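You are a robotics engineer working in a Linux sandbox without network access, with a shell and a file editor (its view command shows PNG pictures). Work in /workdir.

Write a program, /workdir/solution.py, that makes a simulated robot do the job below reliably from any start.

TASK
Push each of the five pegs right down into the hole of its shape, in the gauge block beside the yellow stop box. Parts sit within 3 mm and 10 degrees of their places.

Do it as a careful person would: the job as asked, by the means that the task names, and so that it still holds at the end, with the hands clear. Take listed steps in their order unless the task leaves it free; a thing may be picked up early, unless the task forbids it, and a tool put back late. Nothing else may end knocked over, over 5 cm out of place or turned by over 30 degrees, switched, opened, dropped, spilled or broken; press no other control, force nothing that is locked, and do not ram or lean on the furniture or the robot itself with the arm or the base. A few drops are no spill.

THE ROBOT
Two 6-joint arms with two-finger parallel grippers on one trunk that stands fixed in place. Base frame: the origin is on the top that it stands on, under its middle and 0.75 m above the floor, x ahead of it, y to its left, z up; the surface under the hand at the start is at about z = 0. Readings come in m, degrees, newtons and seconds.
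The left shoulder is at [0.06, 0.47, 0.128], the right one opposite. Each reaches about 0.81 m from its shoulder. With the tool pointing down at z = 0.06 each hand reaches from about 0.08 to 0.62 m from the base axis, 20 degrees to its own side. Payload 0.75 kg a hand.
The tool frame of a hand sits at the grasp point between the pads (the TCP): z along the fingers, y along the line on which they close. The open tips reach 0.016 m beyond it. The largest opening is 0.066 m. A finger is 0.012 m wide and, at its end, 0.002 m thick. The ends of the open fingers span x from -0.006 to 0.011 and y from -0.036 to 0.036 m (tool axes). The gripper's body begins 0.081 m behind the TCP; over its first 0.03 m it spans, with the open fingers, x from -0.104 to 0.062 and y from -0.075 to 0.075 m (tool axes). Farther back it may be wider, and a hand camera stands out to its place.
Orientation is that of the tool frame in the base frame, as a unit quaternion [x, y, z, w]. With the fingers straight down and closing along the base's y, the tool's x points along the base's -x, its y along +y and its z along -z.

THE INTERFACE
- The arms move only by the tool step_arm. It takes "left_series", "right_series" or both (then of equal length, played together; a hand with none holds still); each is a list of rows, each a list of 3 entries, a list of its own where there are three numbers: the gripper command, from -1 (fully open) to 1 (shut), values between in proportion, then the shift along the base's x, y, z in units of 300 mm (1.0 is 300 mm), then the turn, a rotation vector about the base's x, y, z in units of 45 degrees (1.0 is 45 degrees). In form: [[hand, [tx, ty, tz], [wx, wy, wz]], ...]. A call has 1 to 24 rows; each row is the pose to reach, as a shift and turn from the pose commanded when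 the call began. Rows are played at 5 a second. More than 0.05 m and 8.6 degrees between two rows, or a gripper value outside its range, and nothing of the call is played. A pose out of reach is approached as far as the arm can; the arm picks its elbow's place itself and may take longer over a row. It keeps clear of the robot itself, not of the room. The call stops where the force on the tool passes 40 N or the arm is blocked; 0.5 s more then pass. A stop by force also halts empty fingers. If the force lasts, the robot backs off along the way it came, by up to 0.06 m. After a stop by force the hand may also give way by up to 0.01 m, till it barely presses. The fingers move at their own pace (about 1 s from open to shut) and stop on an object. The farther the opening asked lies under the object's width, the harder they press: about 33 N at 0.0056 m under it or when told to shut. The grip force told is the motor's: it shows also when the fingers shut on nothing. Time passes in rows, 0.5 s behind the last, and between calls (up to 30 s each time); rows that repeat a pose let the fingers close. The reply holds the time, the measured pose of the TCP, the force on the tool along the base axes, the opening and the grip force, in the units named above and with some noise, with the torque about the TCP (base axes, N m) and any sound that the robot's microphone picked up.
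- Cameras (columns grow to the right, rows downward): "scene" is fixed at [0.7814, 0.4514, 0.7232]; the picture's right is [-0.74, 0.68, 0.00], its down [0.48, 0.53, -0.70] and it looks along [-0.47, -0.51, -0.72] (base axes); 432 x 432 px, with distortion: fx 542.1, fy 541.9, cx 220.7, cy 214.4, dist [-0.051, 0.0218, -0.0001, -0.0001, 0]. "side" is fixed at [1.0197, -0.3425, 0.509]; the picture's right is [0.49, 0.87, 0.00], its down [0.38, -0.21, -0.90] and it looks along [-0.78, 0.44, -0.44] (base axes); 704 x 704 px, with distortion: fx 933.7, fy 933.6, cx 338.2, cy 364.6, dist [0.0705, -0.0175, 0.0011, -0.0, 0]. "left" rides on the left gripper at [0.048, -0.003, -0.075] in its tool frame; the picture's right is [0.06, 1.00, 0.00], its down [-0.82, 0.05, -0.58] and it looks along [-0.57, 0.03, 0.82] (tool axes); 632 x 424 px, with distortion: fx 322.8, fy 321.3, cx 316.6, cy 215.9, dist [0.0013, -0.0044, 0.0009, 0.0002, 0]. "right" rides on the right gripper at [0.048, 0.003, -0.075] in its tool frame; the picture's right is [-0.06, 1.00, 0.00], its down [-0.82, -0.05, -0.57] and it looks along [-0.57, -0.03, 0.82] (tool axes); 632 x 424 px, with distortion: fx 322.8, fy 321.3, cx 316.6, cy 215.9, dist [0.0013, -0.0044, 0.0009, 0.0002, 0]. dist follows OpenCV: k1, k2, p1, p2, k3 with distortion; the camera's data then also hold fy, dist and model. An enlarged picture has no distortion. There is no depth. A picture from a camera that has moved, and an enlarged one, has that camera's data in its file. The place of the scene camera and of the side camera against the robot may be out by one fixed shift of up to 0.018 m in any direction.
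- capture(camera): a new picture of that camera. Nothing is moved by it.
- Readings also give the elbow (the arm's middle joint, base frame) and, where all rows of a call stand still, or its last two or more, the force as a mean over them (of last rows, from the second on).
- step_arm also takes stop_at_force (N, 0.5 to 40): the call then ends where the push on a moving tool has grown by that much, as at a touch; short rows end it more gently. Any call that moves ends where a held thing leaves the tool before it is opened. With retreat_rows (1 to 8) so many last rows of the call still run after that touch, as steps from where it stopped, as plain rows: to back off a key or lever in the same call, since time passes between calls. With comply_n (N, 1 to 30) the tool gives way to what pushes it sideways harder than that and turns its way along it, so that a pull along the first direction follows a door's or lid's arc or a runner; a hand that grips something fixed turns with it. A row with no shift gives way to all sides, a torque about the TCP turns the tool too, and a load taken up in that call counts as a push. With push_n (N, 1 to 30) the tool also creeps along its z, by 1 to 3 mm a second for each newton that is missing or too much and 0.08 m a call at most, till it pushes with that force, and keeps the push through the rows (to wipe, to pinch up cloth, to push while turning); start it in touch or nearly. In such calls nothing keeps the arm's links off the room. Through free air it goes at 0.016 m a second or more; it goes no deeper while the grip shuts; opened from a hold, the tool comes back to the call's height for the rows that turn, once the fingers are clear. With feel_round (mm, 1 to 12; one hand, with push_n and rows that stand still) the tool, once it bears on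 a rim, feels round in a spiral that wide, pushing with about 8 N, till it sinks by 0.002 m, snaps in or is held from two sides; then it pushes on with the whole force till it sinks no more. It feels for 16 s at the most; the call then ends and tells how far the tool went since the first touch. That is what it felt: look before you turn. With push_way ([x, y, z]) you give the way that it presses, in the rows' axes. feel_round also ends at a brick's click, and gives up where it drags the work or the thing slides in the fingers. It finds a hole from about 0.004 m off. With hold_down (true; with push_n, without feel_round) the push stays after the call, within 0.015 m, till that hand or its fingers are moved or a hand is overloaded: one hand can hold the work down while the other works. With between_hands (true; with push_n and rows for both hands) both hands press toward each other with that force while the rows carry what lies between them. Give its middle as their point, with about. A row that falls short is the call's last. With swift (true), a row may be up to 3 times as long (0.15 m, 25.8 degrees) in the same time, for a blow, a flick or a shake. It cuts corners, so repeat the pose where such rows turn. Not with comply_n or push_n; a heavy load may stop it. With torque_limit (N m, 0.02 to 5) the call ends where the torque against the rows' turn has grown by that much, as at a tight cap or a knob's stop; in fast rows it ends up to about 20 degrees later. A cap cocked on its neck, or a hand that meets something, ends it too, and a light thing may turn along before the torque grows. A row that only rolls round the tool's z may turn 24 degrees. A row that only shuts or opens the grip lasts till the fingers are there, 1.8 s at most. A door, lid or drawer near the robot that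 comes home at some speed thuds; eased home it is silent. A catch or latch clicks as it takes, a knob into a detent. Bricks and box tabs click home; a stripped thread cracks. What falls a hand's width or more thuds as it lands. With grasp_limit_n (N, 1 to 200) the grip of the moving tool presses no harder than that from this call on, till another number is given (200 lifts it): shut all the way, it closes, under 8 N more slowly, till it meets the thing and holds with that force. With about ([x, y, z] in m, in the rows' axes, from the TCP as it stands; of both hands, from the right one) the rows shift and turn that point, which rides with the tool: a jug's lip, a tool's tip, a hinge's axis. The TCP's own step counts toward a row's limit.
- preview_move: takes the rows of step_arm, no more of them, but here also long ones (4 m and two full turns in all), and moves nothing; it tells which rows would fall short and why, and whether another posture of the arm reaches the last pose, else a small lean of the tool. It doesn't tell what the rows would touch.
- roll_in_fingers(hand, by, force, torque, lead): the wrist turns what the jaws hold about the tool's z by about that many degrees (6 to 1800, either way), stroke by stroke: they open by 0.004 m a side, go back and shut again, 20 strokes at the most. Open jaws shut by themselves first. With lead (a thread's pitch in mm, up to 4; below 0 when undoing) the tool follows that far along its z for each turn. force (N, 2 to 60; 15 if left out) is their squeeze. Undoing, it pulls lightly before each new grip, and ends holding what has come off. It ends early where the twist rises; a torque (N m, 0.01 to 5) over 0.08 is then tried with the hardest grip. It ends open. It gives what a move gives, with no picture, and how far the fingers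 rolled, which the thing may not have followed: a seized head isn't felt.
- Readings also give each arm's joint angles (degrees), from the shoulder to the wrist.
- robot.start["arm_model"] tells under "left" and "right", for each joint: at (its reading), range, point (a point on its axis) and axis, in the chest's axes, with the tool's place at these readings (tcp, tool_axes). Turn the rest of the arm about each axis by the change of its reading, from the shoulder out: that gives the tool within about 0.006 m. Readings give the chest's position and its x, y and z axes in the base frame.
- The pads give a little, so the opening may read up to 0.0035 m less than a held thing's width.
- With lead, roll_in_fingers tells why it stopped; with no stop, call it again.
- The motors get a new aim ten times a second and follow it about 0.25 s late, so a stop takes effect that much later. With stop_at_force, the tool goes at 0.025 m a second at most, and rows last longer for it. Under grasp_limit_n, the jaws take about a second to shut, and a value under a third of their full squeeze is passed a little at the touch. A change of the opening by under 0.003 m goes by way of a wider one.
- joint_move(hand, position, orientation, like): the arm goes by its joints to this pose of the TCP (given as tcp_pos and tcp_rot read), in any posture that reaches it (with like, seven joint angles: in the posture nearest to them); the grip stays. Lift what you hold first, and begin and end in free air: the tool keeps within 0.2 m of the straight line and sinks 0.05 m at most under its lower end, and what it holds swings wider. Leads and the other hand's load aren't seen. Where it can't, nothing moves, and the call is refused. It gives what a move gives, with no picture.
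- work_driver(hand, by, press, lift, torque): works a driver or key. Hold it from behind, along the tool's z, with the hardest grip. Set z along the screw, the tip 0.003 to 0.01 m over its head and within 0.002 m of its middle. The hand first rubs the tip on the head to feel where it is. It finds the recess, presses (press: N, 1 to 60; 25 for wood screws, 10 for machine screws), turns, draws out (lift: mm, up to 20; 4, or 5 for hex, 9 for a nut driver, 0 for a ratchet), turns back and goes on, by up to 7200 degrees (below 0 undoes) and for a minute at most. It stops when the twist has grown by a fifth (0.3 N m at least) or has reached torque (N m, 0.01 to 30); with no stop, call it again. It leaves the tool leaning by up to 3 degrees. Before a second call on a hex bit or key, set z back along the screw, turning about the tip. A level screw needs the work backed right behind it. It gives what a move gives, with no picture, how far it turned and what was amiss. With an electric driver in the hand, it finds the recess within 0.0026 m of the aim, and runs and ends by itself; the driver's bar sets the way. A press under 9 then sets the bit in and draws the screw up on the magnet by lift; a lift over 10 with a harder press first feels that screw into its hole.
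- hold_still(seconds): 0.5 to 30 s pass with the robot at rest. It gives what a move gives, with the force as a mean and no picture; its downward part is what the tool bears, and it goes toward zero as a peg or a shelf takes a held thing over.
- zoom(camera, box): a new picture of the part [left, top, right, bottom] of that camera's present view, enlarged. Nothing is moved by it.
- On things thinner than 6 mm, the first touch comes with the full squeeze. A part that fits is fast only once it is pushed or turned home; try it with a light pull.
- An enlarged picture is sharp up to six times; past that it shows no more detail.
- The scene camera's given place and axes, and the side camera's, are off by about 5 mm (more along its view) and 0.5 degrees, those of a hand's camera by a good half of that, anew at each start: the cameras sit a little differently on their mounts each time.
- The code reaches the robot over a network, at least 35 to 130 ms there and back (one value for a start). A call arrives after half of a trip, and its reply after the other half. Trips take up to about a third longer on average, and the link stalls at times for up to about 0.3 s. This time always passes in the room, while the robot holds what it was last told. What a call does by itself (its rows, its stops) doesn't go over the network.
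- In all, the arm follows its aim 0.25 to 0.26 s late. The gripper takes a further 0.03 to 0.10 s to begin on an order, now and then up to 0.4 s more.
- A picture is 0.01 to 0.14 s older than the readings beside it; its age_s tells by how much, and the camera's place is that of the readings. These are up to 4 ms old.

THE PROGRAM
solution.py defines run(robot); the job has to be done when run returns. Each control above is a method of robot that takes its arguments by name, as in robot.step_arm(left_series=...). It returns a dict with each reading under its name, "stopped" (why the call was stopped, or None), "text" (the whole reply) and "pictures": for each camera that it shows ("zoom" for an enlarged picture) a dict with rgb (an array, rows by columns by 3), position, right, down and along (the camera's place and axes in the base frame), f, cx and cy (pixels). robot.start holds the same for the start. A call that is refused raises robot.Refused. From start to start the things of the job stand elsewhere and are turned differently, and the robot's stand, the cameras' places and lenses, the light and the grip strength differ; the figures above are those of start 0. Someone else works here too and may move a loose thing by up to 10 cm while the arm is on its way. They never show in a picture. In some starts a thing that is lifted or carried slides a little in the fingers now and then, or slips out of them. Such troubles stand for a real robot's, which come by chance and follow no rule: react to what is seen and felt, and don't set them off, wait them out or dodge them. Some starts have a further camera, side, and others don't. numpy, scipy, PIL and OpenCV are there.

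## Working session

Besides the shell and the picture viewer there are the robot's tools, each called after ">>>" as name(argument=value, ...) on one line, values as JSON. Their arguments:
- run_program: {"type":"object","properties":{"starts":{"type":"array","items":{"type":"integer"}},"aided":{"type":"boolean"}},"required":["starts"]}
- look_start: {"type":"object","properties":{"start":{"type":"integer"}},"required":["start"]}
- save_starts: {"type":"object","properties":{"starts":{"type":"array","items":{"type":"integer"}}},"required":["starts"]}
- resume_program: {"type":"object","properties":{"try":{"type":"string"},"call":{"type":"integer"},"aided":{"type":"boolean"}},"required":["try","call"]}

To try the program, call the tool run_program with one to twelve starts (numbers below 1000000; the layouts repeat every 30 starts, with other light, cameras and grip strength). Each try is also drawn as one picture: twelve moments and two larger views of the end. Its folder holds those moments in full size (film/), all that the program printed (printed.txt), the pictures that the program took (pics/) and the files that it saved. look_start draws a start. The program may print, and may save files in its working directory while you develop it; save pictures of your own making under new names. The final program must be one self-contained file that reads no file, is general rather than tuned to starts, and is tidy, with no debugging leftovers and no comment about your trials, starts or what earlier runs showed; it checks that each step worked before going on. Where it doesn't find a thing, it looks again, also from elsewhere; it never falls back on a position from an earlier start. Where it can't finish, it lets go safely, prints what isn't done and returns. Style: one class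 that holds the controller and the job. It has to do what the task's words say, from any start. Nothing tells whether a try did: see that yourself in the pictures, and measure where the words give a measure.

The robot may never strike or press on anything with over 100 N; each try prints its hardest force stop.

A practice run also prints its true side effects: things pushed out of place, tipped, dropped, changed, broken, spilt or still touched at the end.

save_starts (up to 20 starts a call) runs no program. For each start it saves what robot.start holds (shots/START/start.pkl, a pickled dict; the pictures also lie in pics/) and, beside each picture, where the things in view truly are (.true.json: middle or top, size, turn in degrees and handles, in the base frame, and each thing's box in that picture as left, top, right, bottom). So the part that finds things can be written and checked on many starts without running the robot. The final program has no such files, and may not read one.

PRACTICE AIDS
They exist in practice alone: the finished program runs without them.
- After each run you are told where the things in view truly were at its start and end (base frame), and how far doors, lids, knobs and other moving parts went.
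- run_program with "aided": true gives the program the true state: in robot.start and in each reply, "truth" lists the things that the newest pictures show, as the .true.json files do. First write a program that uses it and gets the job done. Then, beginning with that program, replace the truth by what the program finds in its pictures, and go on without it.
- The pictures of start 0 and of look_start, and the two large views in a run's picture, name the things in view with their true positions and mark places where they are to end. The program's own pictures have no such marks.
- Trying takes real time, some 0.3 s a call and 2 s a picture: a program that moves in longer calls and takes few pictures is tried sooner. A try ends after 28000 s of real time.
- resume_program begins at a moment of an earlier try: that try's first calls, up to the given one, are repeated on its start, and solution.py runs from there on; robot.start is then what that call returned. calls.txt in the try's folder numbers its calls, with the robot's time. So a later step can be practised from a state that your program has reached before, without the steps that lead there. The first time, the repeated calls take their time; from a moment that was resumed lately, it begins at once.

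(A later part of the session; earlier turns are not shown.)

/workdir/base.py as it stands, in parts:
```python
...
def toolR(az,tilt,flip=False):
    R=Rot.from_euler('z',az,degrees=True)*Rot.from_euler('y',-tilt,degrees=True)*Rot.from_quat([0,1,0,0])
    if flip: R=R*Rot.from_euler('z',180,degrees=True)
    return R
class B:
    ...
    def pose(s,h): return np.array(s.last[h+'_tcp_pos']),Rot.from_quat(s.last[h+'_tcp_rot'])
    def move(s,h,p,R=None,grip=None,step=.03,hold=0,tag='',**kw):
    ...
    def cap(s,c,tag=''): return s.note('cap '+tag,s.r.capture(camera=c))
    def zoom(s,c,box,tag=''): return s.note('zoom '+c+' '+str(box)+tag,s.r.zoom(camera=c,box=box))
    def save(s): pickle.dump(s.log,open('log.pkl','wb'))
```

```bash
cd /workdir; ls -R runs/003_start3 | head -60; cut -c1-900 runs/003_start3/printed.txt | head -120; cat runs/003_start3/calls.txt | head -10
```

```text
runs/003_start3:
calls.txt
film
film.png
log.pkl
pics
printed.txt
solution.py

runs/003_start3/film:
00_0s.png
01_6s.png
02_6s.png
03_11s.png
04_11s.png
05_16s.png
06_16s.png
07_22s.png
08_22s.png
09_22s.png
10_22s.png
11_24s.png

runs/003_start3/pics:
000_left.json
000_left.png
000_right.json
000_right.png
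000_scene.json
000_scene.png
000_side.json
000_side.png
002_left.json
002_left.png
003_zoom.json
003_zoom.png
004_zoom.json
004_zoom.png
035_left.json
035_left.png
036_side.json
036_side.png
037_scene.json
037_scene.png
039_right.json
039_right.png
/workdir/runs/003_start3 ['.link', 'solution.py', 'printed.txt', 'pics']
[{'name': 'gauge block', 'centre': [0.457, 0.139, 0.044], 'size': [0.23, 0.056, 0.024], 'yaw': 101.0, 'tilt': 0, 'foot_top_z': [0.032, 0.056]}, {'name': 'triangular peg', 'centre': [0.214, -0.065, 0.028], 'size': [0.025, 0.029, 0.055], 'yaw': -98.0, 'tilt': 0, 'foot_top_z': [0.0, 0.055]}, {'name': 'square peg', 'centre': [0.228, 0.095, 0.028], 'size': [0.02, 0.02, 0.055], 'yaw': 171.0, 'tilt': 0, 'foot_top_z': [0.0, 0.055]}, {'name': 'hexagonal peg', 'centre': [0.219, -0.133, 0.028], 'size': [0.023, 0.027, 0.055], 'yaw': 109.0, 'tilt': 0, 'foot_top_z': [0.0, 0.055]}, {'name': 'half-round peg', 'centre': [0.216, 0.001, 0.028], 'size': [0.02, 0.028, 0.055], 'yaw': 77.0, 'tilt': 0, 'foot_top_z': [0.0, 0.055]}, {'name': 'flat peg', 'centre': [0.28, -0.05, 0.032], 'size': [0.028, 0.012, 0.055], 'yaw': -90.0, 'tilt': 0, 'foot_top_z': [0.004, 0.059]}, {'name': 'yellow box stop release knob', 'c
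over left t 2.1 err mm [-3.3  4.  -1.8] deg [0.34 0.11 0.  ] F [-9.9, 9.3, -4.5] [43.3, 24.2, 0.0, 67.5, -0.2, 88.6, 43.2] 0.0661
1.7818400859832764
clock: 2.1
left_tcp_pos: [0.4067, 0.144, 0.1682]
left_tcp_rot: [0.0, 1.0, 0.003, -0.001]
left_force: [-9.9, 9.3, -4.5]
left_torque: [0.01, 0.13, -0.03]
left_width: 0.0661
left_grasp_force: 0.1
left_joint angles: [43.3, 24.2, 0.0, 67.5, -0.2, 88.6, 43.2]
left_elbow: [0.187, 0.3459, 0.3779]
right_tcp_pos: [0.2892, -0.0176, 0.2556]
right_tcp_rot: [-0.001, 1.0, -0.002, -0.002]
right_force: [-5.0, -11.6, -6.2]
right_torque: [0.18, -0.05, -0.02]
right_width: 0.0661
right_grasp_force: 0.1
right_joint angles: [63.1, 42.0, 0.0, 19.2, 0.1, 119.1, 63.0]
right_elbow: [0.172, -0.2507, 0.3084]
left joints allow a turn about the tool's z of: [210.0, -130.0]
chest position: [0.0001, -0.0, 0.128]
chest axes: [[1.0, 0.0, 0.0], [0.0, 1.0, 0.0], [0.0, 0.0, 1.0]] [] ['stopped', 'text', 'clock', 'left_tcp_pos', 'left_tcp_rot', 'left_force', 'left_torque', 'left_width', 'left_grasp_force', 'left_joint angles', 'left_elbow', 'right_tcp_pos', 'right_tcp_rot', 'right_force', 'right_torque', 'right_width', 'right_grasp_force', 'right_joint angles', 'right_elbow', "left joints allow a turn about the tool's z of", 'chest position', 'chest axes', 'truth', 'pictures']
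1.5816292762756348 taken
1.2661306858062744 1.91 times; it has an f, cx and cy of its own {'position': array([0.3595, 0.1398, 0.2442]), 'right': array([-0.0587,  0.9982,  0.0054]), 'down': array([0.8174, 0.045 , 0.5743]), 'along': array([ 0.573 ,  0.0381, -0.8187]), 'f': 615.2, 'cx': 328.5, 'cy': 222.1, 'age_s': 0.098} (421, 632, 3)
{'position': array([0.3598, 0.1395, 0.2441]), 'right': array([-0.0587,  0.9982,  0.005 ]), 'down': array([0.8171, 0.0452, 0.5747]), 'along': array([ 0.5734,  0.0377, -0.8184]), 'f': 485.1, 'cx': 326.0, 'cy': 295.2, 'age_s': 0.092} (421, 632, 3)
left hand would fall short: row 1 (row 1: the arm is stretched; short by 0.184 m and 0.0 degrees; no clear posture reaches the last pose from here)
small x left t 3.3 err mm [-2.6  2.5 -1.5] deg [ 0.23 -0.11  0.  ] F [-7.2, 6.8, -3.3] [43.3, 24.6, 0.0, 67.0, -0.2, 88.6, 43.2] 0.0661
small x left t 4.1 err mm [-3.   1.9 -1.5] deg [ 0.23 -0.11  0.  ] F [-11.1, 10.4, -4.5] [43.3, 24.7, 0.0, 66.8, -0.2, 88.6, 43.2] 0.0661
small x left t 4.8 err mm [-3.2  2.1 -2.2] deg [ 0.23 -0.11  0.  ] F [-11.9, 9.4, -4.9] [43.2, 24.8, 0.0, 66.7, -0.2, 88.6, 43.2] 0.0661
small x left t 5.6 err mm [-2.8  1.  -1.9] deg [ 0.11 -0.23  0.  ] F [-11.4, 9.8, -6.5] [43.2, 25.1, 0.0, 66.2, -0.2, 88.7, 43.2] 0.0661
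small x left t 6.3 err mm [-2.7  0.6 -1.3] deg [ 0.11 -0.23  0.  ] F [-11.1, 10.1, -5.5] [43.2, 25.3, 0.0, 65.7, -0.2, 88.9, 43.1] 0.0661
small x left t 7.1 err mm [-2.7  1.2 -1.5] deg [ 0.11 -0.23  0.  ] F [-10.4, 9.4, -4.3] [43.0, 25.3, 0.0, 65.7, -0.2, 88.9, 43.0] 0.0661
small -x left t 7.8 err mm [-1.6  1.2 -1.5] deg [ 0.11 -0.23  0.  ] F [-4.7, 4.4, -1.5] [43.0, 25.3, 0.0, 65.7, -0.2, 88.9, 43.0] 0.0661
small -x left t 8.6 err mm [-0.6  1.2 -1.5] deg [ 0.11 -0.23  0.  ] F [-1.3, 2.6, 0.9] [43.0, 25.4, 0.0, 65.7, -0.2, 88.9, 43.0] 0.0661
small -x left t 9.3 err mm [ 0.3  1.  -1.6] deg [ 0.11 -0.23  0.  ] F [-1.3, 2.6, -0.1] [43.0, 25.4, 0.0, 65.7, -0.2, 88.9, 43.0] 0.0661
small -x left t 10.1 err mm [ 1.2  1.  -1.7] deg [ 0.11 -0.23  0.  ] F [4.2, -3.8, 3.1] [43.1, 25.4, 0.0, 65.7, -0.2, 88.9, 43.0] 0.0661
small -x left t 10.8 err mm [ 1.   1.1 -2.4] deg [ 0.23 -0.11 -0.11] F [5.9, -4.5, 3.6] [43.1, 25.4, 0.0, 65.9, -0.2, 88.9, 43.0] 0.0661
small -x left t 11.6 err mm [ 1.1  1.  -3.7] deg [ 0.34  0.11 -0.11] F [5.7, -5.2, 4.4] [43.2, 25.4, 0.0, 66.1, -0.2, 88.9, 43.1] 0.0661
small y left t 12.3 err mm [ 0.3  0.8 -6.2] deg [ 0.57  0.34 -0.11] F [7.4, -7.2, 3.9] [43.2, 25.4, 0.0, 66.6, -0.2, 88.7, 43.1] 0.0661
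small y left t 13.1 err mm [ 0.1 -0.1 -6.5] deg [ 0.57  0.34 -0.11] F [7.3, -7.3, 3.1] [43.2, 25.3, 0.0, 66.6, -0.2, 88.7, 43.1] 0.0661
small y left t 13.8 err mm [-0.6 -0.6 -7.8] deg [ 0.69  0.57 -0.11] F [8.6, -7.4, 4.0] [43.2, 25.3, 0.0, 66.9, -0.2, 88.6, 43.1] 0.0661
small y left t 14.6 err mm [-0.6 -1.3 -8.7] deg [0.8  0.46 0.  ] F [8.6, -9.2, 4.1] [43.2, 25.3, 0.0, 67.1, -0.2, 88.5, 43.1] 0.0661
small y left t 15.3 err mm [ -0.8  -0.9 -10.4] deg [0.92 0.69 0.  ] F [8.9, -9.6, 3.7] [43.1, 25.3, 0.0, 67.5, -0.2, 88.4, 43.1] 0.0661
small y left t 16.1 err mm [ -0.7  -1.6 -10.4] deg [0.92 0.69 0.  ] F [9.6, -9.9, 3.2] [43.1, 25.3, 0.0, 67.5, -0.2, 88.4, 43.0] 0.0661
small z left t 16.9 err mm [ -0.6  -1.2 -11.4] deg [1.03 0.69 0.  ] F [9.6, -9.4, 3.1] [43.0, 25.3, 0.0, 67.6, -0.2, 88.4, 43.0] 0.0661
small z left t 17.6 err mm [ -0.4  -0.9 -12.4] deg [1.03 0.69 0.  ] F [7.7, -6.9, 1.2] [43.0, 25.2, 0.0, 67.6, -0.2, 88.4, 43.0] 0.0661
small z left t 18.4 err mm [ -0.5  -0.8 -13.3] deg [1.03 0.69 0.  ] F [4.9, -5.6, -1.7] [43.0, 25.2, 0.0, 67.6, -0.2, 88.4, 43.0] 0.0661
small z left t 19.1 err mm [ -0.7   0.  -14.2] deg [1.15 0.92 0.  ] F [-0.2, -0.9, -3.2] [42.9, 25.2, 0.0, 67.6, -0.2, 88.6, 42.9] 0.0661
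small z left t 19.9 err mm [ -0.7   0.1 -14.9] deg [1.15 0.92 0.  ] F [-0.8, 0.1, -3.5] [42.9, 25.2, 0.0, 67.6, -0.2, 88.7, 42.9] 0.0661
small z left t 20.6 err mm [ -1.3   0.6 -15.4] deg [1.15 1.03 0.  ] F [-2.2, 2.5, -6.5] [42.9, 25.2, 0.0, 67.5, -0.2, 88.9, 42.9] 0.0661
topview left t 22.2 err mm [-3.3  1.4 -0.6] deg [ 0.18 -6.04  0.18] F [-17.0, 11.7, -5.2] [36.0, 50.0, 0.0, 26.7, 20.4, 125.7, 44.8] 0.0661
pegs right t 23.9 err mm [ 1.2 -1.  -6.2] deg [-1.19  0.04 -0.14] F [7.8, 13.0, 0.5] [63.0, 22.3, 0.0, 79.6, 17.3, 88.5, 61.4] 0.0661
1 2.1 s step_arm
2 2.2 s capture
3 2.2 s zoom
4 2.4 s zoom
5 2.5 s preview_move
6 3.3 s step_arm
7 4.1 s step_arm
8 4.8 s step_arm
9 5.6 s step_arm
10 6.3 s step_arm
```

View /workdir/runs/003_start3/film.png

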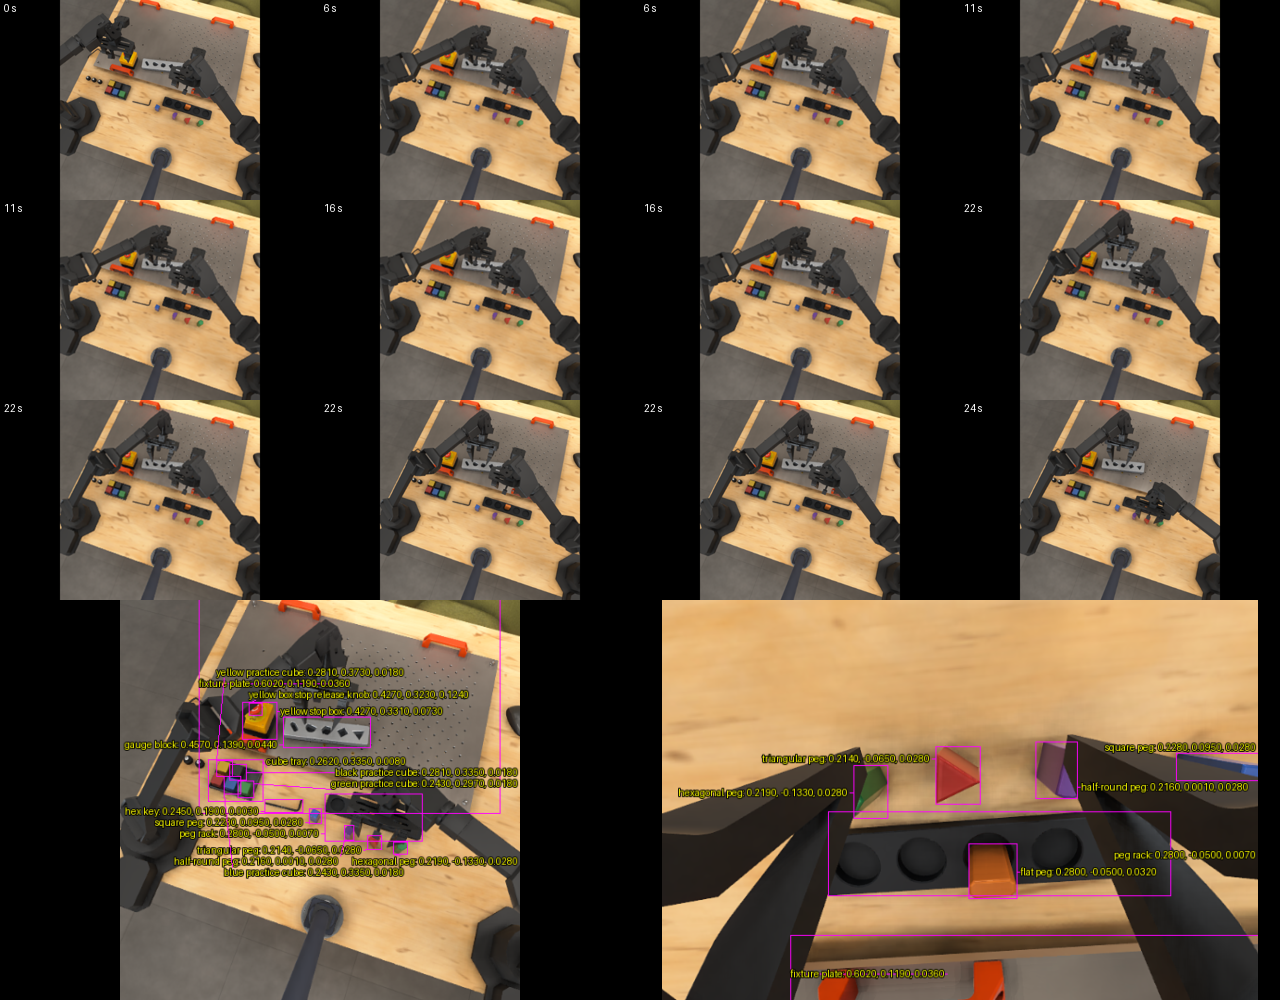

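```bash
cd /workdir; python3 -c "
import pickle
L=pickle.load(open('runs/003_start3/log.pkl','rb'))
for t,r in L:
    print(t[:14],r.get('clock'),*[r.get(h+k) for h in('left','right') for k in('_tcp_pos','_force')],r.get('right_joint angles'), list(r) if 'clock' not in r else '')
"
```

```text
move over 2.1 [0.4067, 0.144, 0.1682] [-9.9, 9.3, -4.5] [0.2892, -0.0176, 0.2556] [-5.0, -11.6, -6.2] [63.1, 42.0, 0.0, 19.2, 0.1, 119.1, 63.0] 
cap  None None None None None None ['stopped', 'text', 'taken', 'truth', 'pictures']
zoom left [200 None None None None None None ['stopped', 'text', '1.91 times; it has an f, cx and cy of its own', 'truth', 'pictures']
zoom left [100 None None None None None None ['stopped', 'text', '1.50 times; it has an f, cx and cy of its own', 'truth', 'pictures']
move small x 3.3 [0.4084, 0.1425, 0.1685] [-7.2, 6.8, -3.3] [0.2893, -0.0175, 0.2556] [-5.3, -9.8, -5.1] [63.1, 42.0, 0.0, 19.2, 0.1, 119.1, 63.0] 
move small x 4.1 [0.409, 0.1419, 0.1685] [-11.1, 10.4, -4.5] [0.2893, -0.0175, 0.2556] [-3.6, -9.5, -4.8] [63.1, 42.1, 0.0, 19.1, 0.1, 119.1, 63.0] 
move small x 4.8 [0.4098, 0.1421, 0.1678] [-11.9, 9.4, -4.9] [0.2893, -0.0175, 0.2557] [-4.0, -8.5, -4.2] [63.1, 42.1, 0.0, 19.1, 0.1, 119.1, 63.0] 
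move small x 5.6 [0.4112, 0.141, 0.1681] [-11.4, 9.8, -6.5] [0.2893, -0.0174, 0.2557] [-4.6, -7.9, -3.4] [63.1, 42.1, 0.0, 19.1, 0.1, 119.1, 63.0] 
move small x 6.3 [0.4123, 0.1406, 0.1687] [-11.1, 10.1, -5.5] [0.2893, -0.0174, 0.2557] [-3.7, -9.1, -3.7] [63.1, 42.1, 0.0, 19.0, 0.1, 119.1, 63.0] 
move small x 7.1 [0.4133, 0.1412, 0.1685] [-10.4, 9.4, -4.3] [0.2899, -0.0165, 0.249] [4.4, 9.8, 6.0] [63.1, 42.1, 0.0, 20.6, 0.1, 118.3, 63.0] 
move small -x 7.8 [0.4134, 0.1412, 0.1685] [-4.7, 4.4, -1.5] [0.2899, -0.0165, 0.2489] [4.6, 9.2, 5.7] [63.1, 42.1, 0.0, 20.6, 0.1, 118.3, 63.0] 
move small -x 8.6 [0.4134, 0.1412, 0.1685] [-1.3, 2.6, 0.9] [0.2899, -0.0165, 0.2488] [5.0, 8.8, 5.2] [63.1, 42.1, 0.0, 20.6, 0.1, 118.3, 63.0] 
move small -x 9.3 [0.4133, 0.141, 0.1684] [-1.3, 2.6, -0.1] [0.2898, -0.0165, 0.2487] [4.4, 7.7, 4.5] [63.1, 42.1, 0.0, 20.7, 0.1, 118.3, 63.0] 
move small -x 10.1 [0.4132, 0.141, 0.1683] [4.2, -3.8, 3.1] [0.2898, -0.0165, 0.2486] [3.8, 7.7, 5.3] [63.1, 42.1, 0.0, 20.7, 0.1, 118.2, 63.0] 
move small -x 10.8 [0.412, 0.1411, 0.1676] [5.9, -4.5, 3.6] [0.2898, -0.0166, 0.2486] [2.7, 6.8, 4.3] [63.1, 42.0, 0.0, 20.7, 0.1, 118.2, 63.0] 
move small -x 11.6 [0.4111, 0.141, 0.1663] [5.7, -5.2, 4.4] [0.2898, -0.0166, 0.2485] [3.9, 6.4, 2.7] [63.1, 42.0, 0.0, 20.8, 0.1, 118.2, 63.0] 
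move small y 12.3 [0.4103, 0.1418, 0.1638] [7.4, -7.2, 3.9] [0.2898, -0.0166, 0.2485] [2.2, 7.2, 3.4] [63.1, 42.0, 0.0, 20.8, 0.1, 118.2, 63.0] 
move small y 13.1 [0.4101, 0.1419, 0.1635] [7.3, -7.3, 3.1] [0.2897, -0.0164, 0.2483] [3.2, 6.1, 3.7] [63.1, 42.0, 0.0, 20.8, 0.1, 118.2, 63.0] 
move small y 13.8 [0.4094, 0.1424, 0.1622] [8.6, -7.4, 4.0] [0.2897, -0.0164, 0.2483] [3.3, 5.8, 2.8] [63.1, 42.0, 0.0, 20.8, 0.1, 118.2, 63.0] 
move small y 14.6 [0.4094, 0.1427, 0.1613] [8.6, -9.2, 4.1] [0.2897, -0.0164, 0.2483] [2.2, 5.2, 2.5] [63.1, 42.0, 0.0, 20.8, 0.1, 118.2, 63.0] 
move small y 15.3 [0.4092, 0.1441, 0.1596] [8.9, -9.6, 3.7] [0.2897, -0.0164, 0.2482] [2.0, 5.1, 3.3] [63.1, 42.0, 0.0, 20.8, 0.1, 118.2, 63.0] 
move small y 16.1 [0.4093, 0.1444, 0.1596] [9.6, -9.9, 3.2] [0.2897, -0.0164, 0.2482] [2.2, 3.8, 2.1] [63.1, 42.0, 0.0, 20.9, 0.1, 118.2, 63.0] 
move small z 16.9 [0.4094, 0.1448, 0.1596] [9.6, -9.4, 3.1] [0.2897, -0.0164, 0.2482] [2.2, 4.3, 2.5] [63.1, 42.0, 0.0, 20.9, 0.1, 118.2, 63.0] 
move small z 17.6 [0.4096, 0.1451, 0.1596] [7.7, -6.9, 1.2] [0.2897, -0.0164, 0.2482] [2.1, 4.1, 2.0] [63.1, 42.0, 0.0, 20.9, 0.1, 118.2, 63.0] 
move small z 18.4 [0.4095, 0.1452, 0.1597] [4.9, -5.6, -1.7] [0.2897, -0.0164, 0.2482] [1.8, 3.4, 1.5] [63.1, 42.0, 0.0, 20.9, 0.1, 118.2, 63.0] 
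move small z 19.1 [0.4093, 0.146, 0.1598] [-0.2, -0.9, -3.2] [0.2897, -0.0164, 0.2482] [1.6, 4.4, 2.0] [63.1, 42.0, 0.0, 20.9, 0.1, 118.2, 63.0] 
move small z 19.9 [0.4093, 0.1461, 0.1601] [-0.8, 0.1, -3.5] [0.2897, -0.0164, 0.2482] [1.9, 3.2, 1.2] [63.1, 42.0, 0.0, 20.9, 0.1, 118.2, 63.0] 
move small z 20.6 [0.4087, 0.1466, 0.1606] [-2.2, 2.5, -6.5] [0.2897, -0.0164, 0.2482] [1.7, 3.2, 1.9] [63.1, 42.0, 0.0, 20.9, 0.1, 118.2, 63.0] 
move topview 22.2 [0.4167, 0.1414, 0.1694] [-17.0, 11.7, -5.2] [0.2897, -0.0164, 0.2482] [2.3, 2.3, 1.4] [63.1, 42.0, 0.0, 20.9, 0.1, 118.2, 63.0] 
cap  None None None None None None ['stopped', 'text', 'taken', 'truth', 'pictures']
cap  None None None None None None ['stopped', 'text', 'taken', 'truth', 'pictures']
cap  None None None None None None ['stopped', 'text', 'taken', 'truth', 'pictures']
move pegs 23.9 [0.417, 0.1412, 0.1693] [-15.6, 11.0, -6.0] [0.2012, -0.061, 0.1338] [7.8, 13.0, 0.5] [63.0, 22.3, 0.0, 79.6, 17.3, 88.5, 61.4] 
cap  None None None None None None ['stopped', 'text', 'taken', 'truth', 'pictures']
```

View /workdir/runs/003_start3/pics/003_zoom.png

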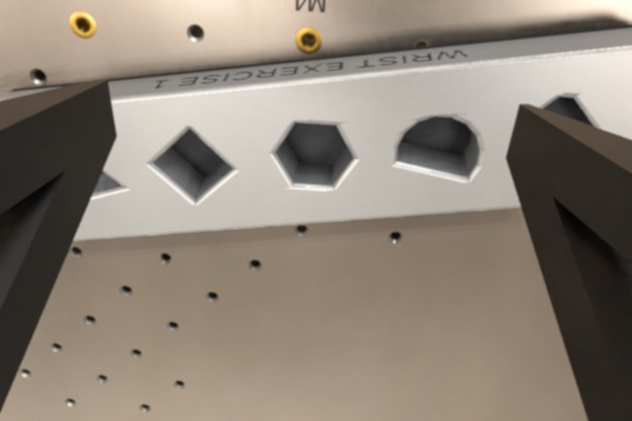

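View /workdir/runs/003_start3/pics/035_left.png

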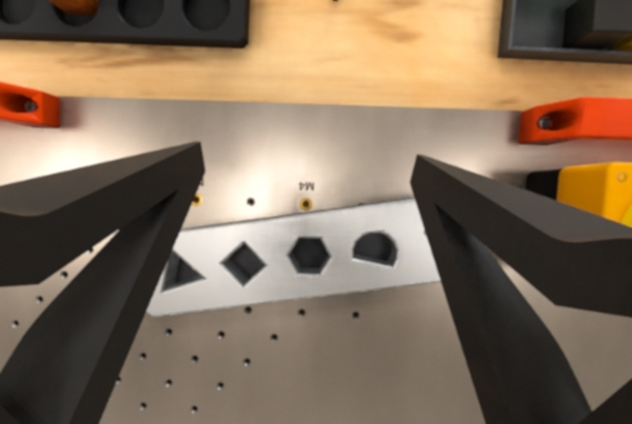

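View /workdir/runs/003_start3/pics/036_side.png

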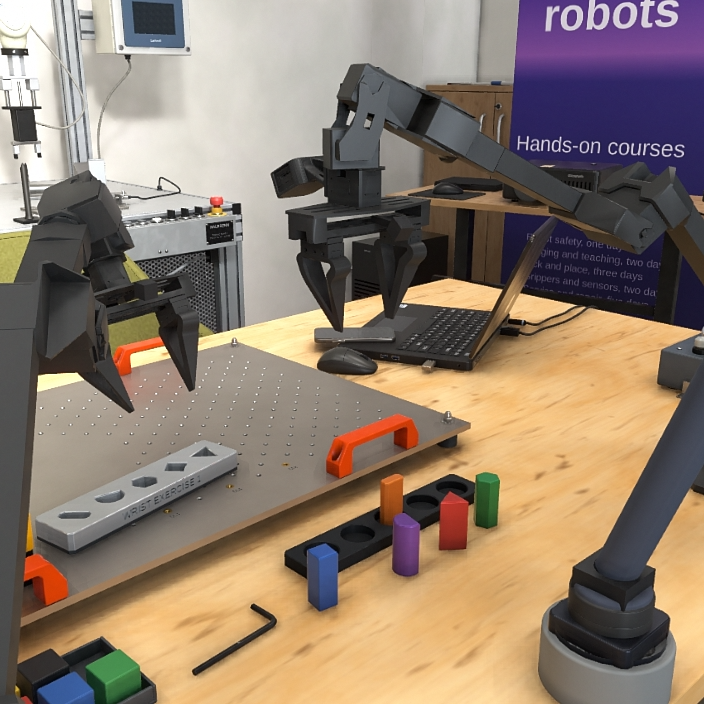

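```bash
cd /workdir; cat > kin.py <<'E'
import numpy as np
from scipy.spatial.transform import Rotation as Rot
class Kin:
    def __init__(s,start,h):
        m=start['arm_model'][h];k=[0,1,3,4,5,6]
        C=np.array(start['chest axes']).T;c=np.array(start['chest position'])
        s.q0=np.radians(np.array(m['at'])[k]);s.lim=np.radians(np.array(m['range'])[k])
        s.pt=np.array(m['point'])[k]@C.T+c;s.ax=np.array(m['axis'])[k]@C.T
        s.ax/=np.linalg.norm(s.ax,axis=1)[:,None]
        s.p0=C@m['tcp']+c;s.R0=Rot.from_matrix(C@np.array(m['tool_axes']).T).as_matrix()
    def fk(s,q):
        R=np.eye(3);t=np.zeros(3);P=[];A=[]
        for i in range(6):
            P.append(R@s.pt[i]+t);A.append(R@s.ax[i])
            r=Rot.from_rotvec(s.ax[i]*(q[i]-s.q0[i])).as_matrix()
            t=t+R@(s.pt[i]-r@s.pt[i]);R=R@r
        p=R@s.p0+t;A=np.array(A)
        return p,R@s.R0,np.vstack([np.cross(A,p-np.array(P)).T,A.T])
    def ik(s,p,R,q):
        q=np.array(q,float)
        for i in range(30):
            a,b,J=s.fk(q);e=np.r_[p-a,Rot.from_matrix(R@b.T).as_rotvec()]
            if np.abs(e).max()<1e-7:break
            d=np.linalg.solve(J.T@J+1e-6*np.eye(6),J.T@e);q+=d*min(1,.3/np.abs(d).max())
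        return q
E
cat > a1.py <<'E'
import pickle
from base import *
from kin import *
st=pickle.load(open('shots/3/start.pkl','rb'))
L=pickle.load(open('runs/003_start3/log.pkl','rb'))
np.set_printoptions(precision=2)
cm=[[.41,.14,.17]]+[[.41+.001*(i+1),.14,.17] for i in range(6)]+[[.416-.001*(i+1),.14,.17] for i in range(6)]+[[.41,.14+.001*(i+1),.17] for i in range(6)]+[[.41,.146,.17+.001*(i+1)] for i in range(6)]
M=[r for t,r in L if 'clock' in r]
for h in('left','right'):
  K=Kin(st,h);print(st[h+'_joint angles'],st[h+'_force'])
  for c,r in zip([None]+cm,[st]+M):
    qr=np.radians(np.array(r[h+'_joint angles'])[[0,1,3,4,5,6]])
    q=K.ik(np.array(r[h+'_tcp_pos']),Rot.from_quat(r[h+'_tcp_rot']).as_matrix(),qr)
    qc=K.ik(np.array(c),toolR(0,0).as_matrix(),qr) if h=='left' and c else K.q0
    J=K.fk(q)[2];tau=J.T@np.r_[r[h+'_force'],r[h+'_torque']]
    print(r['clock'],'q',np.degrees(q),'e',np.degrees(q-qc),'tau',tau,'chk',np.degrees(q-qr)[:3])
E
python3 a1.py
```

```text
[32.7, -5.1, 0.0, 91.2, 0.1, 94.5, 32.6] [-0.4, 0.1, -0.2]
0.0 q [32.78 -5.   91.09 -0.01 94.51 32.64] e [ 0.07  0.06 -0.07 -0.07  0.05  0.04] tau [ 0.05  0.01  0.13  0.05  0.08 -0.01] chk [ 0.08  0.1  -0.11]
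2.1 q [43.31 24.15 67.67 -0.14 88.54 43.28] e [-0.01 -0.91  1.79 -0.17 -0.57 -0.  ] tau [ 0.03  1.7   4.29  0.09  2.81 -0.03] chk [ 0.01 -0.05  0.17]
3.3 q [43.33 24.46 67.11 -0.21 88.54 43.3 ] e [ 0.1  -0.76  1.5  -0.25 -0.67  0.1 ] tau [-0.01  1.11  2.99  0.05  1.91  0.  ] chk [ 0.03 -0.14  0.11]
4.1 q [43.33 24.66 66.8  -0.21 88.65 43.3 ] e [ 0.18 -0.73  1.46 -0.25 -0.66  0.19] tau [ 0.03  1.33  4.3   0.01  2.83 -0.02] chk [ 0.03 -0.04 -0.  ]
4.8 q [43.25 24.76 66.77 -0.21 88.58 43.22] e [ 0.18 -0.8   1.7  -0.25 -0.83  0.19] tau [0.62 1.71 4.56 0.31 2.97 0.  ] chk [ 0.05 -0.04  0.07]
5.6 q [43.23 25.03 66.27 -0.21 88.64 43.2 ] e [ 0.24 -0.69  1.48 -0.24 -0.87  0.25] tau [0.27 2.25 4.78 0.14 2.73 0.04] chk [ 0.03 -0.07  0.07]
6.3 q [43.17 25.28 65.76 -0.21 88.9  43.14] e [ 0.27 -0.62  1.25 -0.24 -0.72  0.27] tau [0.08 1.78 4.47 0.04 2.74 0.02] chk [-0.03 -0.02  0.06]
7.1 q [43.04 25.35 65.68 -0.21 88.91 43.01] e [ 0.21 -0.72  1.44 -0.24 -0.82  0.22] tau [0.08 1.28 3.94 0.07 2.57 0.02] chk [ 0.04  0.05 -0.02]
7.8 q [43.03 25.37 65.66 -0.21 88.92 43.  ] e [ 0.12 -0.53  1.14 -0.24 -0.7   0.13] tau [ 0.    0.42  1.73  0.    1.24 -0.01] chk [ 0.03  0.07 -0.04]
8.6 q [43.03 25.37 65.66 -0.21 88.92 43.  ] e [ 0.04 -0.36  0.86 -0.24 -0.59  0.05] tau [-0.48 -0.5   0.33 -0.23  0.59 -0.01] chk [ 0.03 -0.03 -0.04]
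9.3 q [43.06 25.38 65.65 -0.21 88.91 43.03] e [-0.01 -0.17  0.59 -0.24 -0.5  -0.01] tau [-0.45 -0.14  0.51 -0.18  0.47 -0.04] chk [ 0.06 -0.02 -0.05]
10.1 q [43.06 25.37 65.7  -0.21 88.88 43.03] e [-0.08 -0.02  0.36 -0.24 -0.43 -0.08] tau [-0.04 -1.23 -2.06 -0.02 -1.1  -0.  ] chk [-0.04 -0.03 -0.  ]
10.8 q [43.15 25.28 65.97 -0.21 88.86 43.01] e [-0.07  0.06  0.36 -0.25 -0.35 -0.18] tau [-0.34 -1.25 -2.41 -0.14 -1.28 -0.02] chk [ 0.05 -0.12  0.07]
11.6 q [43.21 25.35 66.1  -0.14 88.89 43.06] e [-0.1   0.3   0.23 -0.17 -0.21 -0.22] tau [-0.04 -1.55 -2.64 -0.01 -1.27 -0.01] chk [ 0.01 -0.05  0.  ]
12.3 q [43.21 25.37 66.56 -0.15 88.75 43.06] e [-0.02  0.47  0.43 -0.18 -0.26 -0.13] tau [ 0.07 -1.19 -3.02  0.01 -1.74  0.02] chk [ 0.01 -0.03 -0.04]
13.1 q [43.21 25.32 66.69 -0.15 88.66 43.07] e [ 0.08  0.58  0.31 -0.18 -0.25 -0.03] tau [ 0.13 -0.9  -2.87  0.05 -1.83  0.03] chk [0.01 0.02 0.09]
13.8 q [43.2  25.33 66.92 -0.08 88.67 43.05] e [ 0.15  0.75  0.29 -0.11 -0.16  0.04] tau [-0.23 -1.27 -3.32 -0.1  -1.99 -0.  ] chk [-0.    0.03  0.02]
14.6 q [43.24 25.29 67.16 -0.24 88.46 43.21] e [ 0.28  0.86  0.29 -0.27 -0.27  0.28] tau [ 0.41 -1.28 -3.62  0.17 -2.23 -0.01] chk [ 0.04 -0.01  0.06]
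15.3 q [43.1  25.25 67.55 -0.17 88.36 43.08] e [ 0.23  0.98  0.43 -0.2  -0.28  0.24] tau [ 0.44 -1.06 -3.6   0.19 -2.3   0.01] chk [ 0.   -0.05  0.05]
16.1 q [43.07 25.22 67.6  -0.17 88.34 43.04] e [ 0.28  1.1   0.23 -0.2  -0.21  0.29] tau [ 0.28 -0.84 -3.65  0.18 -2.49  0.05] chk [-0.03 -0.08  0.1 ]
16.9 q [43.06 25.24 67.57 -0.25 88.43 43.04] e [ 0.27  1.13  0.39 -0.28 -0.31  0.28] tau [ 0.14 -0.78 -3.52  0.07 -2.39  0.02] chk [ 0.06 -0.06 -0.03]
17.6 q [43.02 25.23 67.59 -0.25 88.42 42.99] e [ 0.23  1.12  0.59 -0.28 -0.5   0.24] tau [-0.12 -0.15 -2.48 -0.02 -1.97  0.03] chk [ 0.02  0.03 -0.01]
18.4 q [43.02 25.19 67.63 -0.25 88.42 42.99] e [ 0.23  1.09  0.81 -0.28 -0.69  0.24] tau [ 0.35  0.77 -1.36  0.14 -1.76  0.01] chk [ 0.02 -0.01  0.03]
19.1 q [42.93 25.23 67.55 -0.18 88.7  42.91] e [ 0.15  1.13  0.92 -0.21 -0.6   0.15] tau [ 0.36  1.26  0.56  0.14 -0.39  0.02] chk [ 0.03  0.03 -0.05]
19.9 q [42.93 25.21 67.53 -0.18 88.75 42.9 ] e [ 0.14  1.11  1.08 -0.21 -0.74  0.15] tau [ 0.19  1.31  0.84  0.13 -0.22  0.03] chk [ 0.03  0.01 -0.07]
20.6 q [42.9  25.1  67.62 -0.1  88.85 42.87] e [ 0.11  1.    1.36 -0.14 -0.83  0.12] tau [-0.18  2.72  2.36 -0.09  0.36  0.02] chk [-0.   -0.1   0.12]
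[63.1, 41.9, 0.0, 20.6, 0.1, 118.2, 63.0] [-0.3, 0.1, 0.4]
0.0 q [ 63.15  41.84  20.78   0.04 118.18  62.99] e [ 0.04 -0.08  0.16 -0.06 -0.06  0.  ] tau [ 0.18 -0.17 -0.07  0.07  0.05 -0.02] chk [ 0.05 -0.06  0.18]
2.1 q [ 63.1   42.24  18.81   0.16 119.28  63.01] e [-0.01  0.32 -1.81  0.06  1.04  0.02] tau [-0.42  1.35  2.12 -0.12  2.33  0.02] chk [ 0.    0.24 -0.39]
3.3 q [ 63.1   42.41  18.48   0.16 119.44  63.  ] e [-0.01  0.49 -2.14  0.06  1.2   0.01] tau [0.14 0.97 1.74 0.04 2.03 0.01] chk [-0.    0.41 -0.72]
4.1 q [ 63.14  42.18  18.92   0.05 119.18  62.99] e [ 0.03  0.26 -1.7  -0.05  0.94 -0.  ] tau [-0.52  0.99  1.66 -0.17  1.86 -0.03] chk [ 0.04  0.08 -0.18]
4.8 q [ 63.14  42.25  18.77   0.05 119.26  62.99] e [ 0.03  0.33 -1.85 -0.05  1.02 -0.  ] tau [-0.14  0.78  1.46 -0.01  1.72  0.  ] chk [ 0.04  0.15 -0.33]
5.6 q [ 63.14  42.36  18.55   0.05 119.37  62.99] e [ 0.03  0.44 -2.07 -0.05  1.13  0.  ] tau [0.27 0.39 1.21 0.13 1.65 0.  ] chk [ 0.04  0.26 -0.55]
6.3 q [ 63.14  42.36  18.55   0.05 119.37  62.99] e [ 0.03  0.44 -2.07 -0.05  1.13  0.  ] tau [-0.4   0.48  1.35 -0.19  1.81 -0.01] chk [ 0.04  0.26 -0.45]
7.1 q [ 63.11  42.12  20.48   0.1  118.35  62.98] e [-0.    0.2  -0.14 -0.    0.11 -0.01] tau [ 0.24 -1.54 -2.03  0.1  -1.91  0.02] chk [ 0.01  0.02 -0.12]
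7.8 q [ 63.11  42.06  20.6    0.1  118.28  62.98] e [-0.    0.14 -0.02 -0.    0.04 -0.01] tau [ 0.05 -1.42 -1.9   0.02 -1.8  -0.02] chk [ 0.01 -0.04  0.  ]
8.6 q [ 63.11  42.01  20.72   0.1  118.21  62.98] e [-0.    0.09  0.1  -0.   -0.03 -0.01] tau [-0.21 -1.19 -1.76 -0.07 -1.76 -0.03] chk [ 0.01 -0.09  0.12]
9.3 q [ 63.12  41.92  20.93   0.1  118.1   62.99] e [ 0.01 -0.    0.31 -0.   -0.14  0.  ] tau [-0.22 -1.   -1.52 -0.07 -1.53 -0.01] chk [ 0.02 -0.18  0.23]
10.1 q [ 63.14  42.22  20.37   0.04 118.46  62.98] e [ 0.03  0.3  -0.25 -0.06  0.22 -0.01] tau [ 0.07 -1.42 -1.68  0.06 -1.45 -0.02] chk [ 0.04  0.12 -0.33]
10.8 q [ 63.13  42.13  20.54   0.04 118.38  62.98] e [ 0.02  0.21 -0.08 -0.06  0.14 -0.01] tau [ 0.34 -1.11 -1.39  0.14 -1.25 -0.  ] chk [ 0.03  0.13 -0.16]
11.6 q [ 63.13  42.08  20.67   0.04 118.31  62.98] e [ 0.02  0.16  0.05 -0.06  0.07 -0.01] tau [-0.29 -0.31 -1.02 -0.11 -1.32 -0.01] chk [ 0.03  0.08 -0.13]
12.3 q [ 63.13  42.08  20.67   0.04 118.31  62.98] e [ 0.02  0.16  0.05 -0.06  0.07 -0.01] tau [ 0.64 -0.67 -1.19  0.19 -1.3   0.02] chk [ 0.03  0.08 -0.13]
13.1 q [ 63.15  42.11  20.65   0.04 118.29  63.  ] e [ 0.04  0.19  0.03 -0.06  0.05  0.01] tau [-0.05 -0.88 -1.23 -0.01 -1.19 -0.  ] chk [ 0.05  0.11 -0.15]
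13.8 q [ 63.15  42.11  20.65   0.04 118.29  63.  ] e [ 0.04  0.19  0.03 -0.06  0.05  0.01] tau [-0.19 -0.44 -0.97 -0.08 -1.14  0.03] chk [ 0.05  0.11 -0.15]
14.6 q [ 63.15  42.11  20.65   0.04 118.29  63.  ] e [ 0.04  0.19  0.03 -0.06  0.05  0.01] tau [ 0.21 -0.45 -0.87  0.08 -0.98 -0.01] chk [ 0.05  0.11 -0.15]
15.3 q [ 63.15  42.06  20.77   0.04 118.22  63.  ] e [ 0.04  0.14  0.15 -0.06 -0.02  0.01] tau [ 0.26 -0.89 -1.08  0.09 -0.94 -0.  ] chk [ 0.05  0.06 -0.03]
16.1 q [ 63.15  42.06  20.77   0.04 118.22  63.  ] e [ 0.04  0.14  0.15 -0.06 -0.02  0.01] tau [-0.14 -0.38 -0.66 -0.05 -0.7   0.01] chk [ 0.05  0.06 -0.13]
16.9 q [ 63.15  42.06  20.77   0.04 118.22  63.  ] e [ 0.04  0.14  0.15 -0.06 -0.02  0.01] tau [-0.   -0.53 -0.8  -0.02 -0.8  -0.01] chk [ 0.05  0.06 -0.13]
17.6 q [ 63.15  42.06  20.77   0.04 118.22  63.  ] e [ 0.04  0.14  0.15 -0.06 -0.02  0.01] tau [-0.03 -0.33 -0.69 -0.02 -0.78  0.02] chk [ 0.05  0.06 -0.13]
18.4 q [ 63.15  42.06  20.77   0.04 118.22  63.  ] e [ 0.04  0.14  0.15 -0.06 -0.02  0.01] tau [-0.01 -0.18 -0.52  0.03 -0.65 -0.03] chk [ 0.05  0.06 -0.13]
19.1 q [ 63.15  42.06  20.77   0.04 118.22  63.  ] e [ 0.04  0.14  0.15 -0.06 -0.02  0.01] tau [ 0.28 -0.37 -0.73  0.1  -0.83 -0.  ] chk [ 0.05  0.06 -0.13]
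19.9 q [ 63.15  42.06  20.77   0.04 118.22  63.  ] e [ 0.04  0.14  0.15 -0.06 -0.02  0.01] tau [-0.16 -0.05 -0.44 -0.04 -0.63  0.03] chk [ 0.05  0.06 -0.13]
20.6 q [ 63.15  42.06  20.77   0.04 118.22  63.  ] e [ 0.04  0.14  0.15 -0.06 -0.02  0.01] tau [-0.07 -0.39 -0.58 -0.03 -0.57  0.03] chk [ 0.05  0.06 -0.13]
```

```bash
cd /workdir; cat >> base.py <<'E'
    def camera(s,h):
        if h in('side','scene'): return s.r.start['pictures'][h]
        p0=s.r.start['pictures'][h];R0=Rot.from_quat(s.r.start[h+'_tcp_rot']);t0=np.array(s.r.start[h+'_tcp_pos'])
        t,R=s.pose(h);D=R*R0.inv()
        c=dict(p0);c['position']=t+D.apply(p0['position']-t0)
        for k in('right','down','along'):c[k]=D.apply(p0[k])
        return c
    def zoomat(s,h,P,half):
        c=s.camera(h);q=np.array([c['right'],c['down'],c['along']])@(np.array(P)-c['position'])
        H,W=c['rgb'].shape[:2]
        u,v=q[:2]/q[2]*c['f']+[c['cx'],c['cy']];b=max(half/q[2]*c['f'],H/12);b=min(b,H/2);a=b*W/H
        u=np.clip(u,a,W-a);v=np.clip(v,b,H-b)
        return s.zoom(h,[int(u-a),int(v-b),int(u+a),int(v+b)])
E
cat base.py - > solution.py <<'E'
def run(robot):
    b=B(robot)
    T={t['name']:t for t in robot.start['truth']}
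    b.move('right',[.25,-.25,.25],toolR(0,0),tag='park')
    b.zoomat('side',[.25,-.25,.32],.12)
    b.move('right',[.25,-.25,.25],toolR(60,0),tag='park')
    b.zoomat('side',[.25,-.25,.32],.12)
    b.move('right',[.25,-.25,.25],toolR(-30,0),tag='park')
    b.zoomat('side',[.25,-.25,.32],.12)
    g=T['gauge block'];a=np.radians(g['yaw']);u=np.array([np.cos(a),np.sin(a),0]);c=np.array(g['centre'])+[0,0,.012]
    b.move('left',[.42,.14,.25],toolR(10,-10))
    for k in range(-2,3):
        P=c+u*.044*k
        b.move('left',P+[.03,0,.06],toolR(10,-10),hold=2)
        b.cap('left');b.zoomat('left',P,.03)
    b.move('left',c+[.02,0,.16],toolR(10,-10),hold=2);b.cap('left');b.zoomat('left',c,.09)
    for n in ['triangular','square','hexagonal','half-round','flat']:
        P=np.array(T[n+' peg']['centre']);b.zoomat('side',P,.04)
    # push on block
    b.move('left',c+[-.05,-.01,.06],toolR(10,0),grip=1,hold=5)
    b.move('left',c+[-.05,-.01,.008],hold=2);b.zoomat('side',c,.1)
    b.move('left',c+[-.015,-.01,.008],hold=2,step=.004);b.zoomat('side',c,.1);print(b.last['truth'])
    b.move('left',c+[-.05,-.01,.008],hold=2)
    b.move('left',c+[-.05,-.01,.15],hold=2)
    b.move('left',[.3,.25,.25],grip=-1)
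    b.move('right',[.25,-.1,.2],toolR(0,-10))
    for n in ['triangular','square','hexagonal','half-round','flat']:
        P=np.array(T[n+' peg']['centre'])+[0,0,.0275]
        b.move('right',P+[.03,0,.05],toolR(0,-10),hold=2)
        b.cap('right');b.zoomat('right',P,.03)
    b.save()
E
```

```text
(no output)
```

>>> run_program(starts=[3], aided=true)

```text
start 3: the program crashed; ended at 11 s after 9 calls; force stops 0; side effects: none; picture: runs/004_start3/film.png
truly, at the start (base frame, m): gauge block middle [0.457, 0.139, 0.044], turned 101.0 degrees; triangular peg middle [0.214, -0.065, 0.028], turned -98.0 degrees; square peg middle [0.228, 0.095, 0.028], turned 171.0 degrees; hexagonal peg middle [0.219, -0.133, 0.028], turned 109.0 degrees; half-round peg middle [0.216, 0.001, 0.028], turned 77.0 degrees; flat peg middle [0.28, -0.05, 0.032], turned -90.0 degrees; yellow box stop release knob middle [0.427, 0.323, 0.124], turned to -0.0 degrees (shut 0.0, open 40.0); yellow box stop button middle [0.427, 0.323, 0.112], slid to -0.0 (shut 0.0, open 0.005); yellow stop box middle [0.427, 0.331, 0.073], turned -89.0 degrees; black practice cube middle [0.281, 0.335, 0.018], turned -89.0 degrees; peg rack middle [0.28, -0.05, 0.007], turned -90.0 degrees; green practice cube middle [0.243, 0.297, 0.018], turned -88.0 degrees; yellow practice cube middle [0.281, 0.373, 0.018], turned -91.0 degrees; blue practice cube middle [0.243, 0.335, 0.018], turned -90.0 degrees; cube tray middle [0.262, 0.335, 0.008], turned -90.0 degrees; red practice cube middle [0.243, 0.373, 0.018], turned -92.0 degrees
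truly, at the end (base frame, m): gauge block middle [0.457, 0.139, 0.044], turned 101.0 degrees; triangular peg middle [0.214, -0.065, 0.028], turned -98.0 degrees; square peg middle [0.228, 0.095, 0.028], turned 171.0 degrees; hexagonal peg middle [0.219, -0.133, 0.028], turned 109.0 degrees; half-round peg middle [0.216, 0.001, 0.028], turned 77.0 degrees; flat peg middle [0.28, -0.05, 0.032], turned -90.0 degrees; yellow box stop release knob middle [0.427, 0.323, 0.124], turned to -0.0 degrees (shut 0.0, open 40.0); yellow box stop button middle [0.427, 0.323, 0.112], slid to -0.0 (shut 0.0, open 0.005); yellow stop box middle [0.427, 0.331, 0.073], turned -89.0 degrees; fixture plate middle [0.602, 0.119, 0.036], turned -89.0 degrees; hex key middle [0.245, 0.19, 0.003], turned -86.0 degrees; peg rack middle [0.28, -0.05, 0.007], turned -90.0 degrees; green practice cube middle [0.243, 0.297, 0.018], turned -88.0 degrees; black practice cube middle [0.281, 0.335, 0.018], turned -89.0 degrees; cube tray middle [0.262, 0.335, 0.008], turned -90.0 degrees; blue practice cube middle [0.243, 0.335, 0.018], turned -90.0 degrees
truly, parts that move: yellow box stop release knob turns from 0 (shut) to 40 (open) degrees: -0 at the start, -0 to -0 on the way, -0 at the end; yellow box stop button slides from 0 (shut) to 5 (open) mm: -0 at the start, -0 to -0 on the way, -0 at the end
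park right t 2.3 err mm [1.2 2.8 3.9] deg [0.11 0.23 0.11] F [5.1, 6.7, 5.8] [49.2, -12.2, 0.0, 98.4, 0.2, 93.9, 49.1] 0.0661
park right t 4.8 err mm [ 0.1 -1.1  4.4] deg [ 0.42  1.56 -0.41] F [-0.6, 0.8, -2.7] [48.1, -12.5, 0.0, 98.6, 1.4, 94.6, -11.5] 0.0661
park right t 8.0 err mm [1.5 0.2 4. ] deg [-0.42 -0.24  0.34] F [4.6, 6.7, 3.5] [49.2, -12.6, 0.0, 98.8, -0.3, 93.9, 78.9] 0.0661
 left t 9.9 err mm [ 0.1  1.8 -0.9] deg [ 0.11 -0.31  0.13] F [-13.8, 12.7, -9.3] [39.4, 38.8, 0.0, 27.4, 8.5, 120.0, 53.3] 0.0661
 left t 10.9 err mm [-68.2912  72.5832 106.3   ] deg [ 0.11 -0.31  0.13] F [0.6, -0.3, 0.7] [39.7, 48.7, 0.0, 13.9, 8.9, 123.5, 54.4] 0.0661
Traceback (most recent call last):
  File "solution.py", line 63, in run
    b.cap('left');b.zoomat('left',P,.03)
                  ~~~~~~~~^^^^^^^^^^^^^^
  File "solution.py", line 44, in zoomat
    c=s.camera(h);q=np.array([c['right'],c['down'],c['along']])@(np.array(P)-c['position'])
  File "solution.py", line 39, in camera
    t,R=s.pose(h);D=R*R0.inv()
        ~~~~~~^^^
  File "solution.py", line 15, in pose
    def pose(s,h): return np.array(s.last[h+'_tcp_pos']),Rot.from_quat(s.last[h+'_tcp_rot'])
                                   ~~~~~~^^^^^^^^^^^^^^
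KeyError: 'left_tcp_pos'
```

```bash
cd /workdir; ls runs/004_start3/pics; python3 -c "
import cv2,glob,numpy as np
cv2.imwrite('v/a.png',np.hstack([cv2.imread(f) for f in sorted(glob.glob('runs/004_start3/pics/*zoom.png'))]))"
```

```text
000_left.json
000_left.png
000_right.json
000_right.png
000_scene.json
000_scene.png
000_side.json
000_side.png
002_zoom.json
002_zoom.png
004_zoom.json
004_zoom.png
007_zoom.json
007_zoom.png
010_left.json
010_left.png
```

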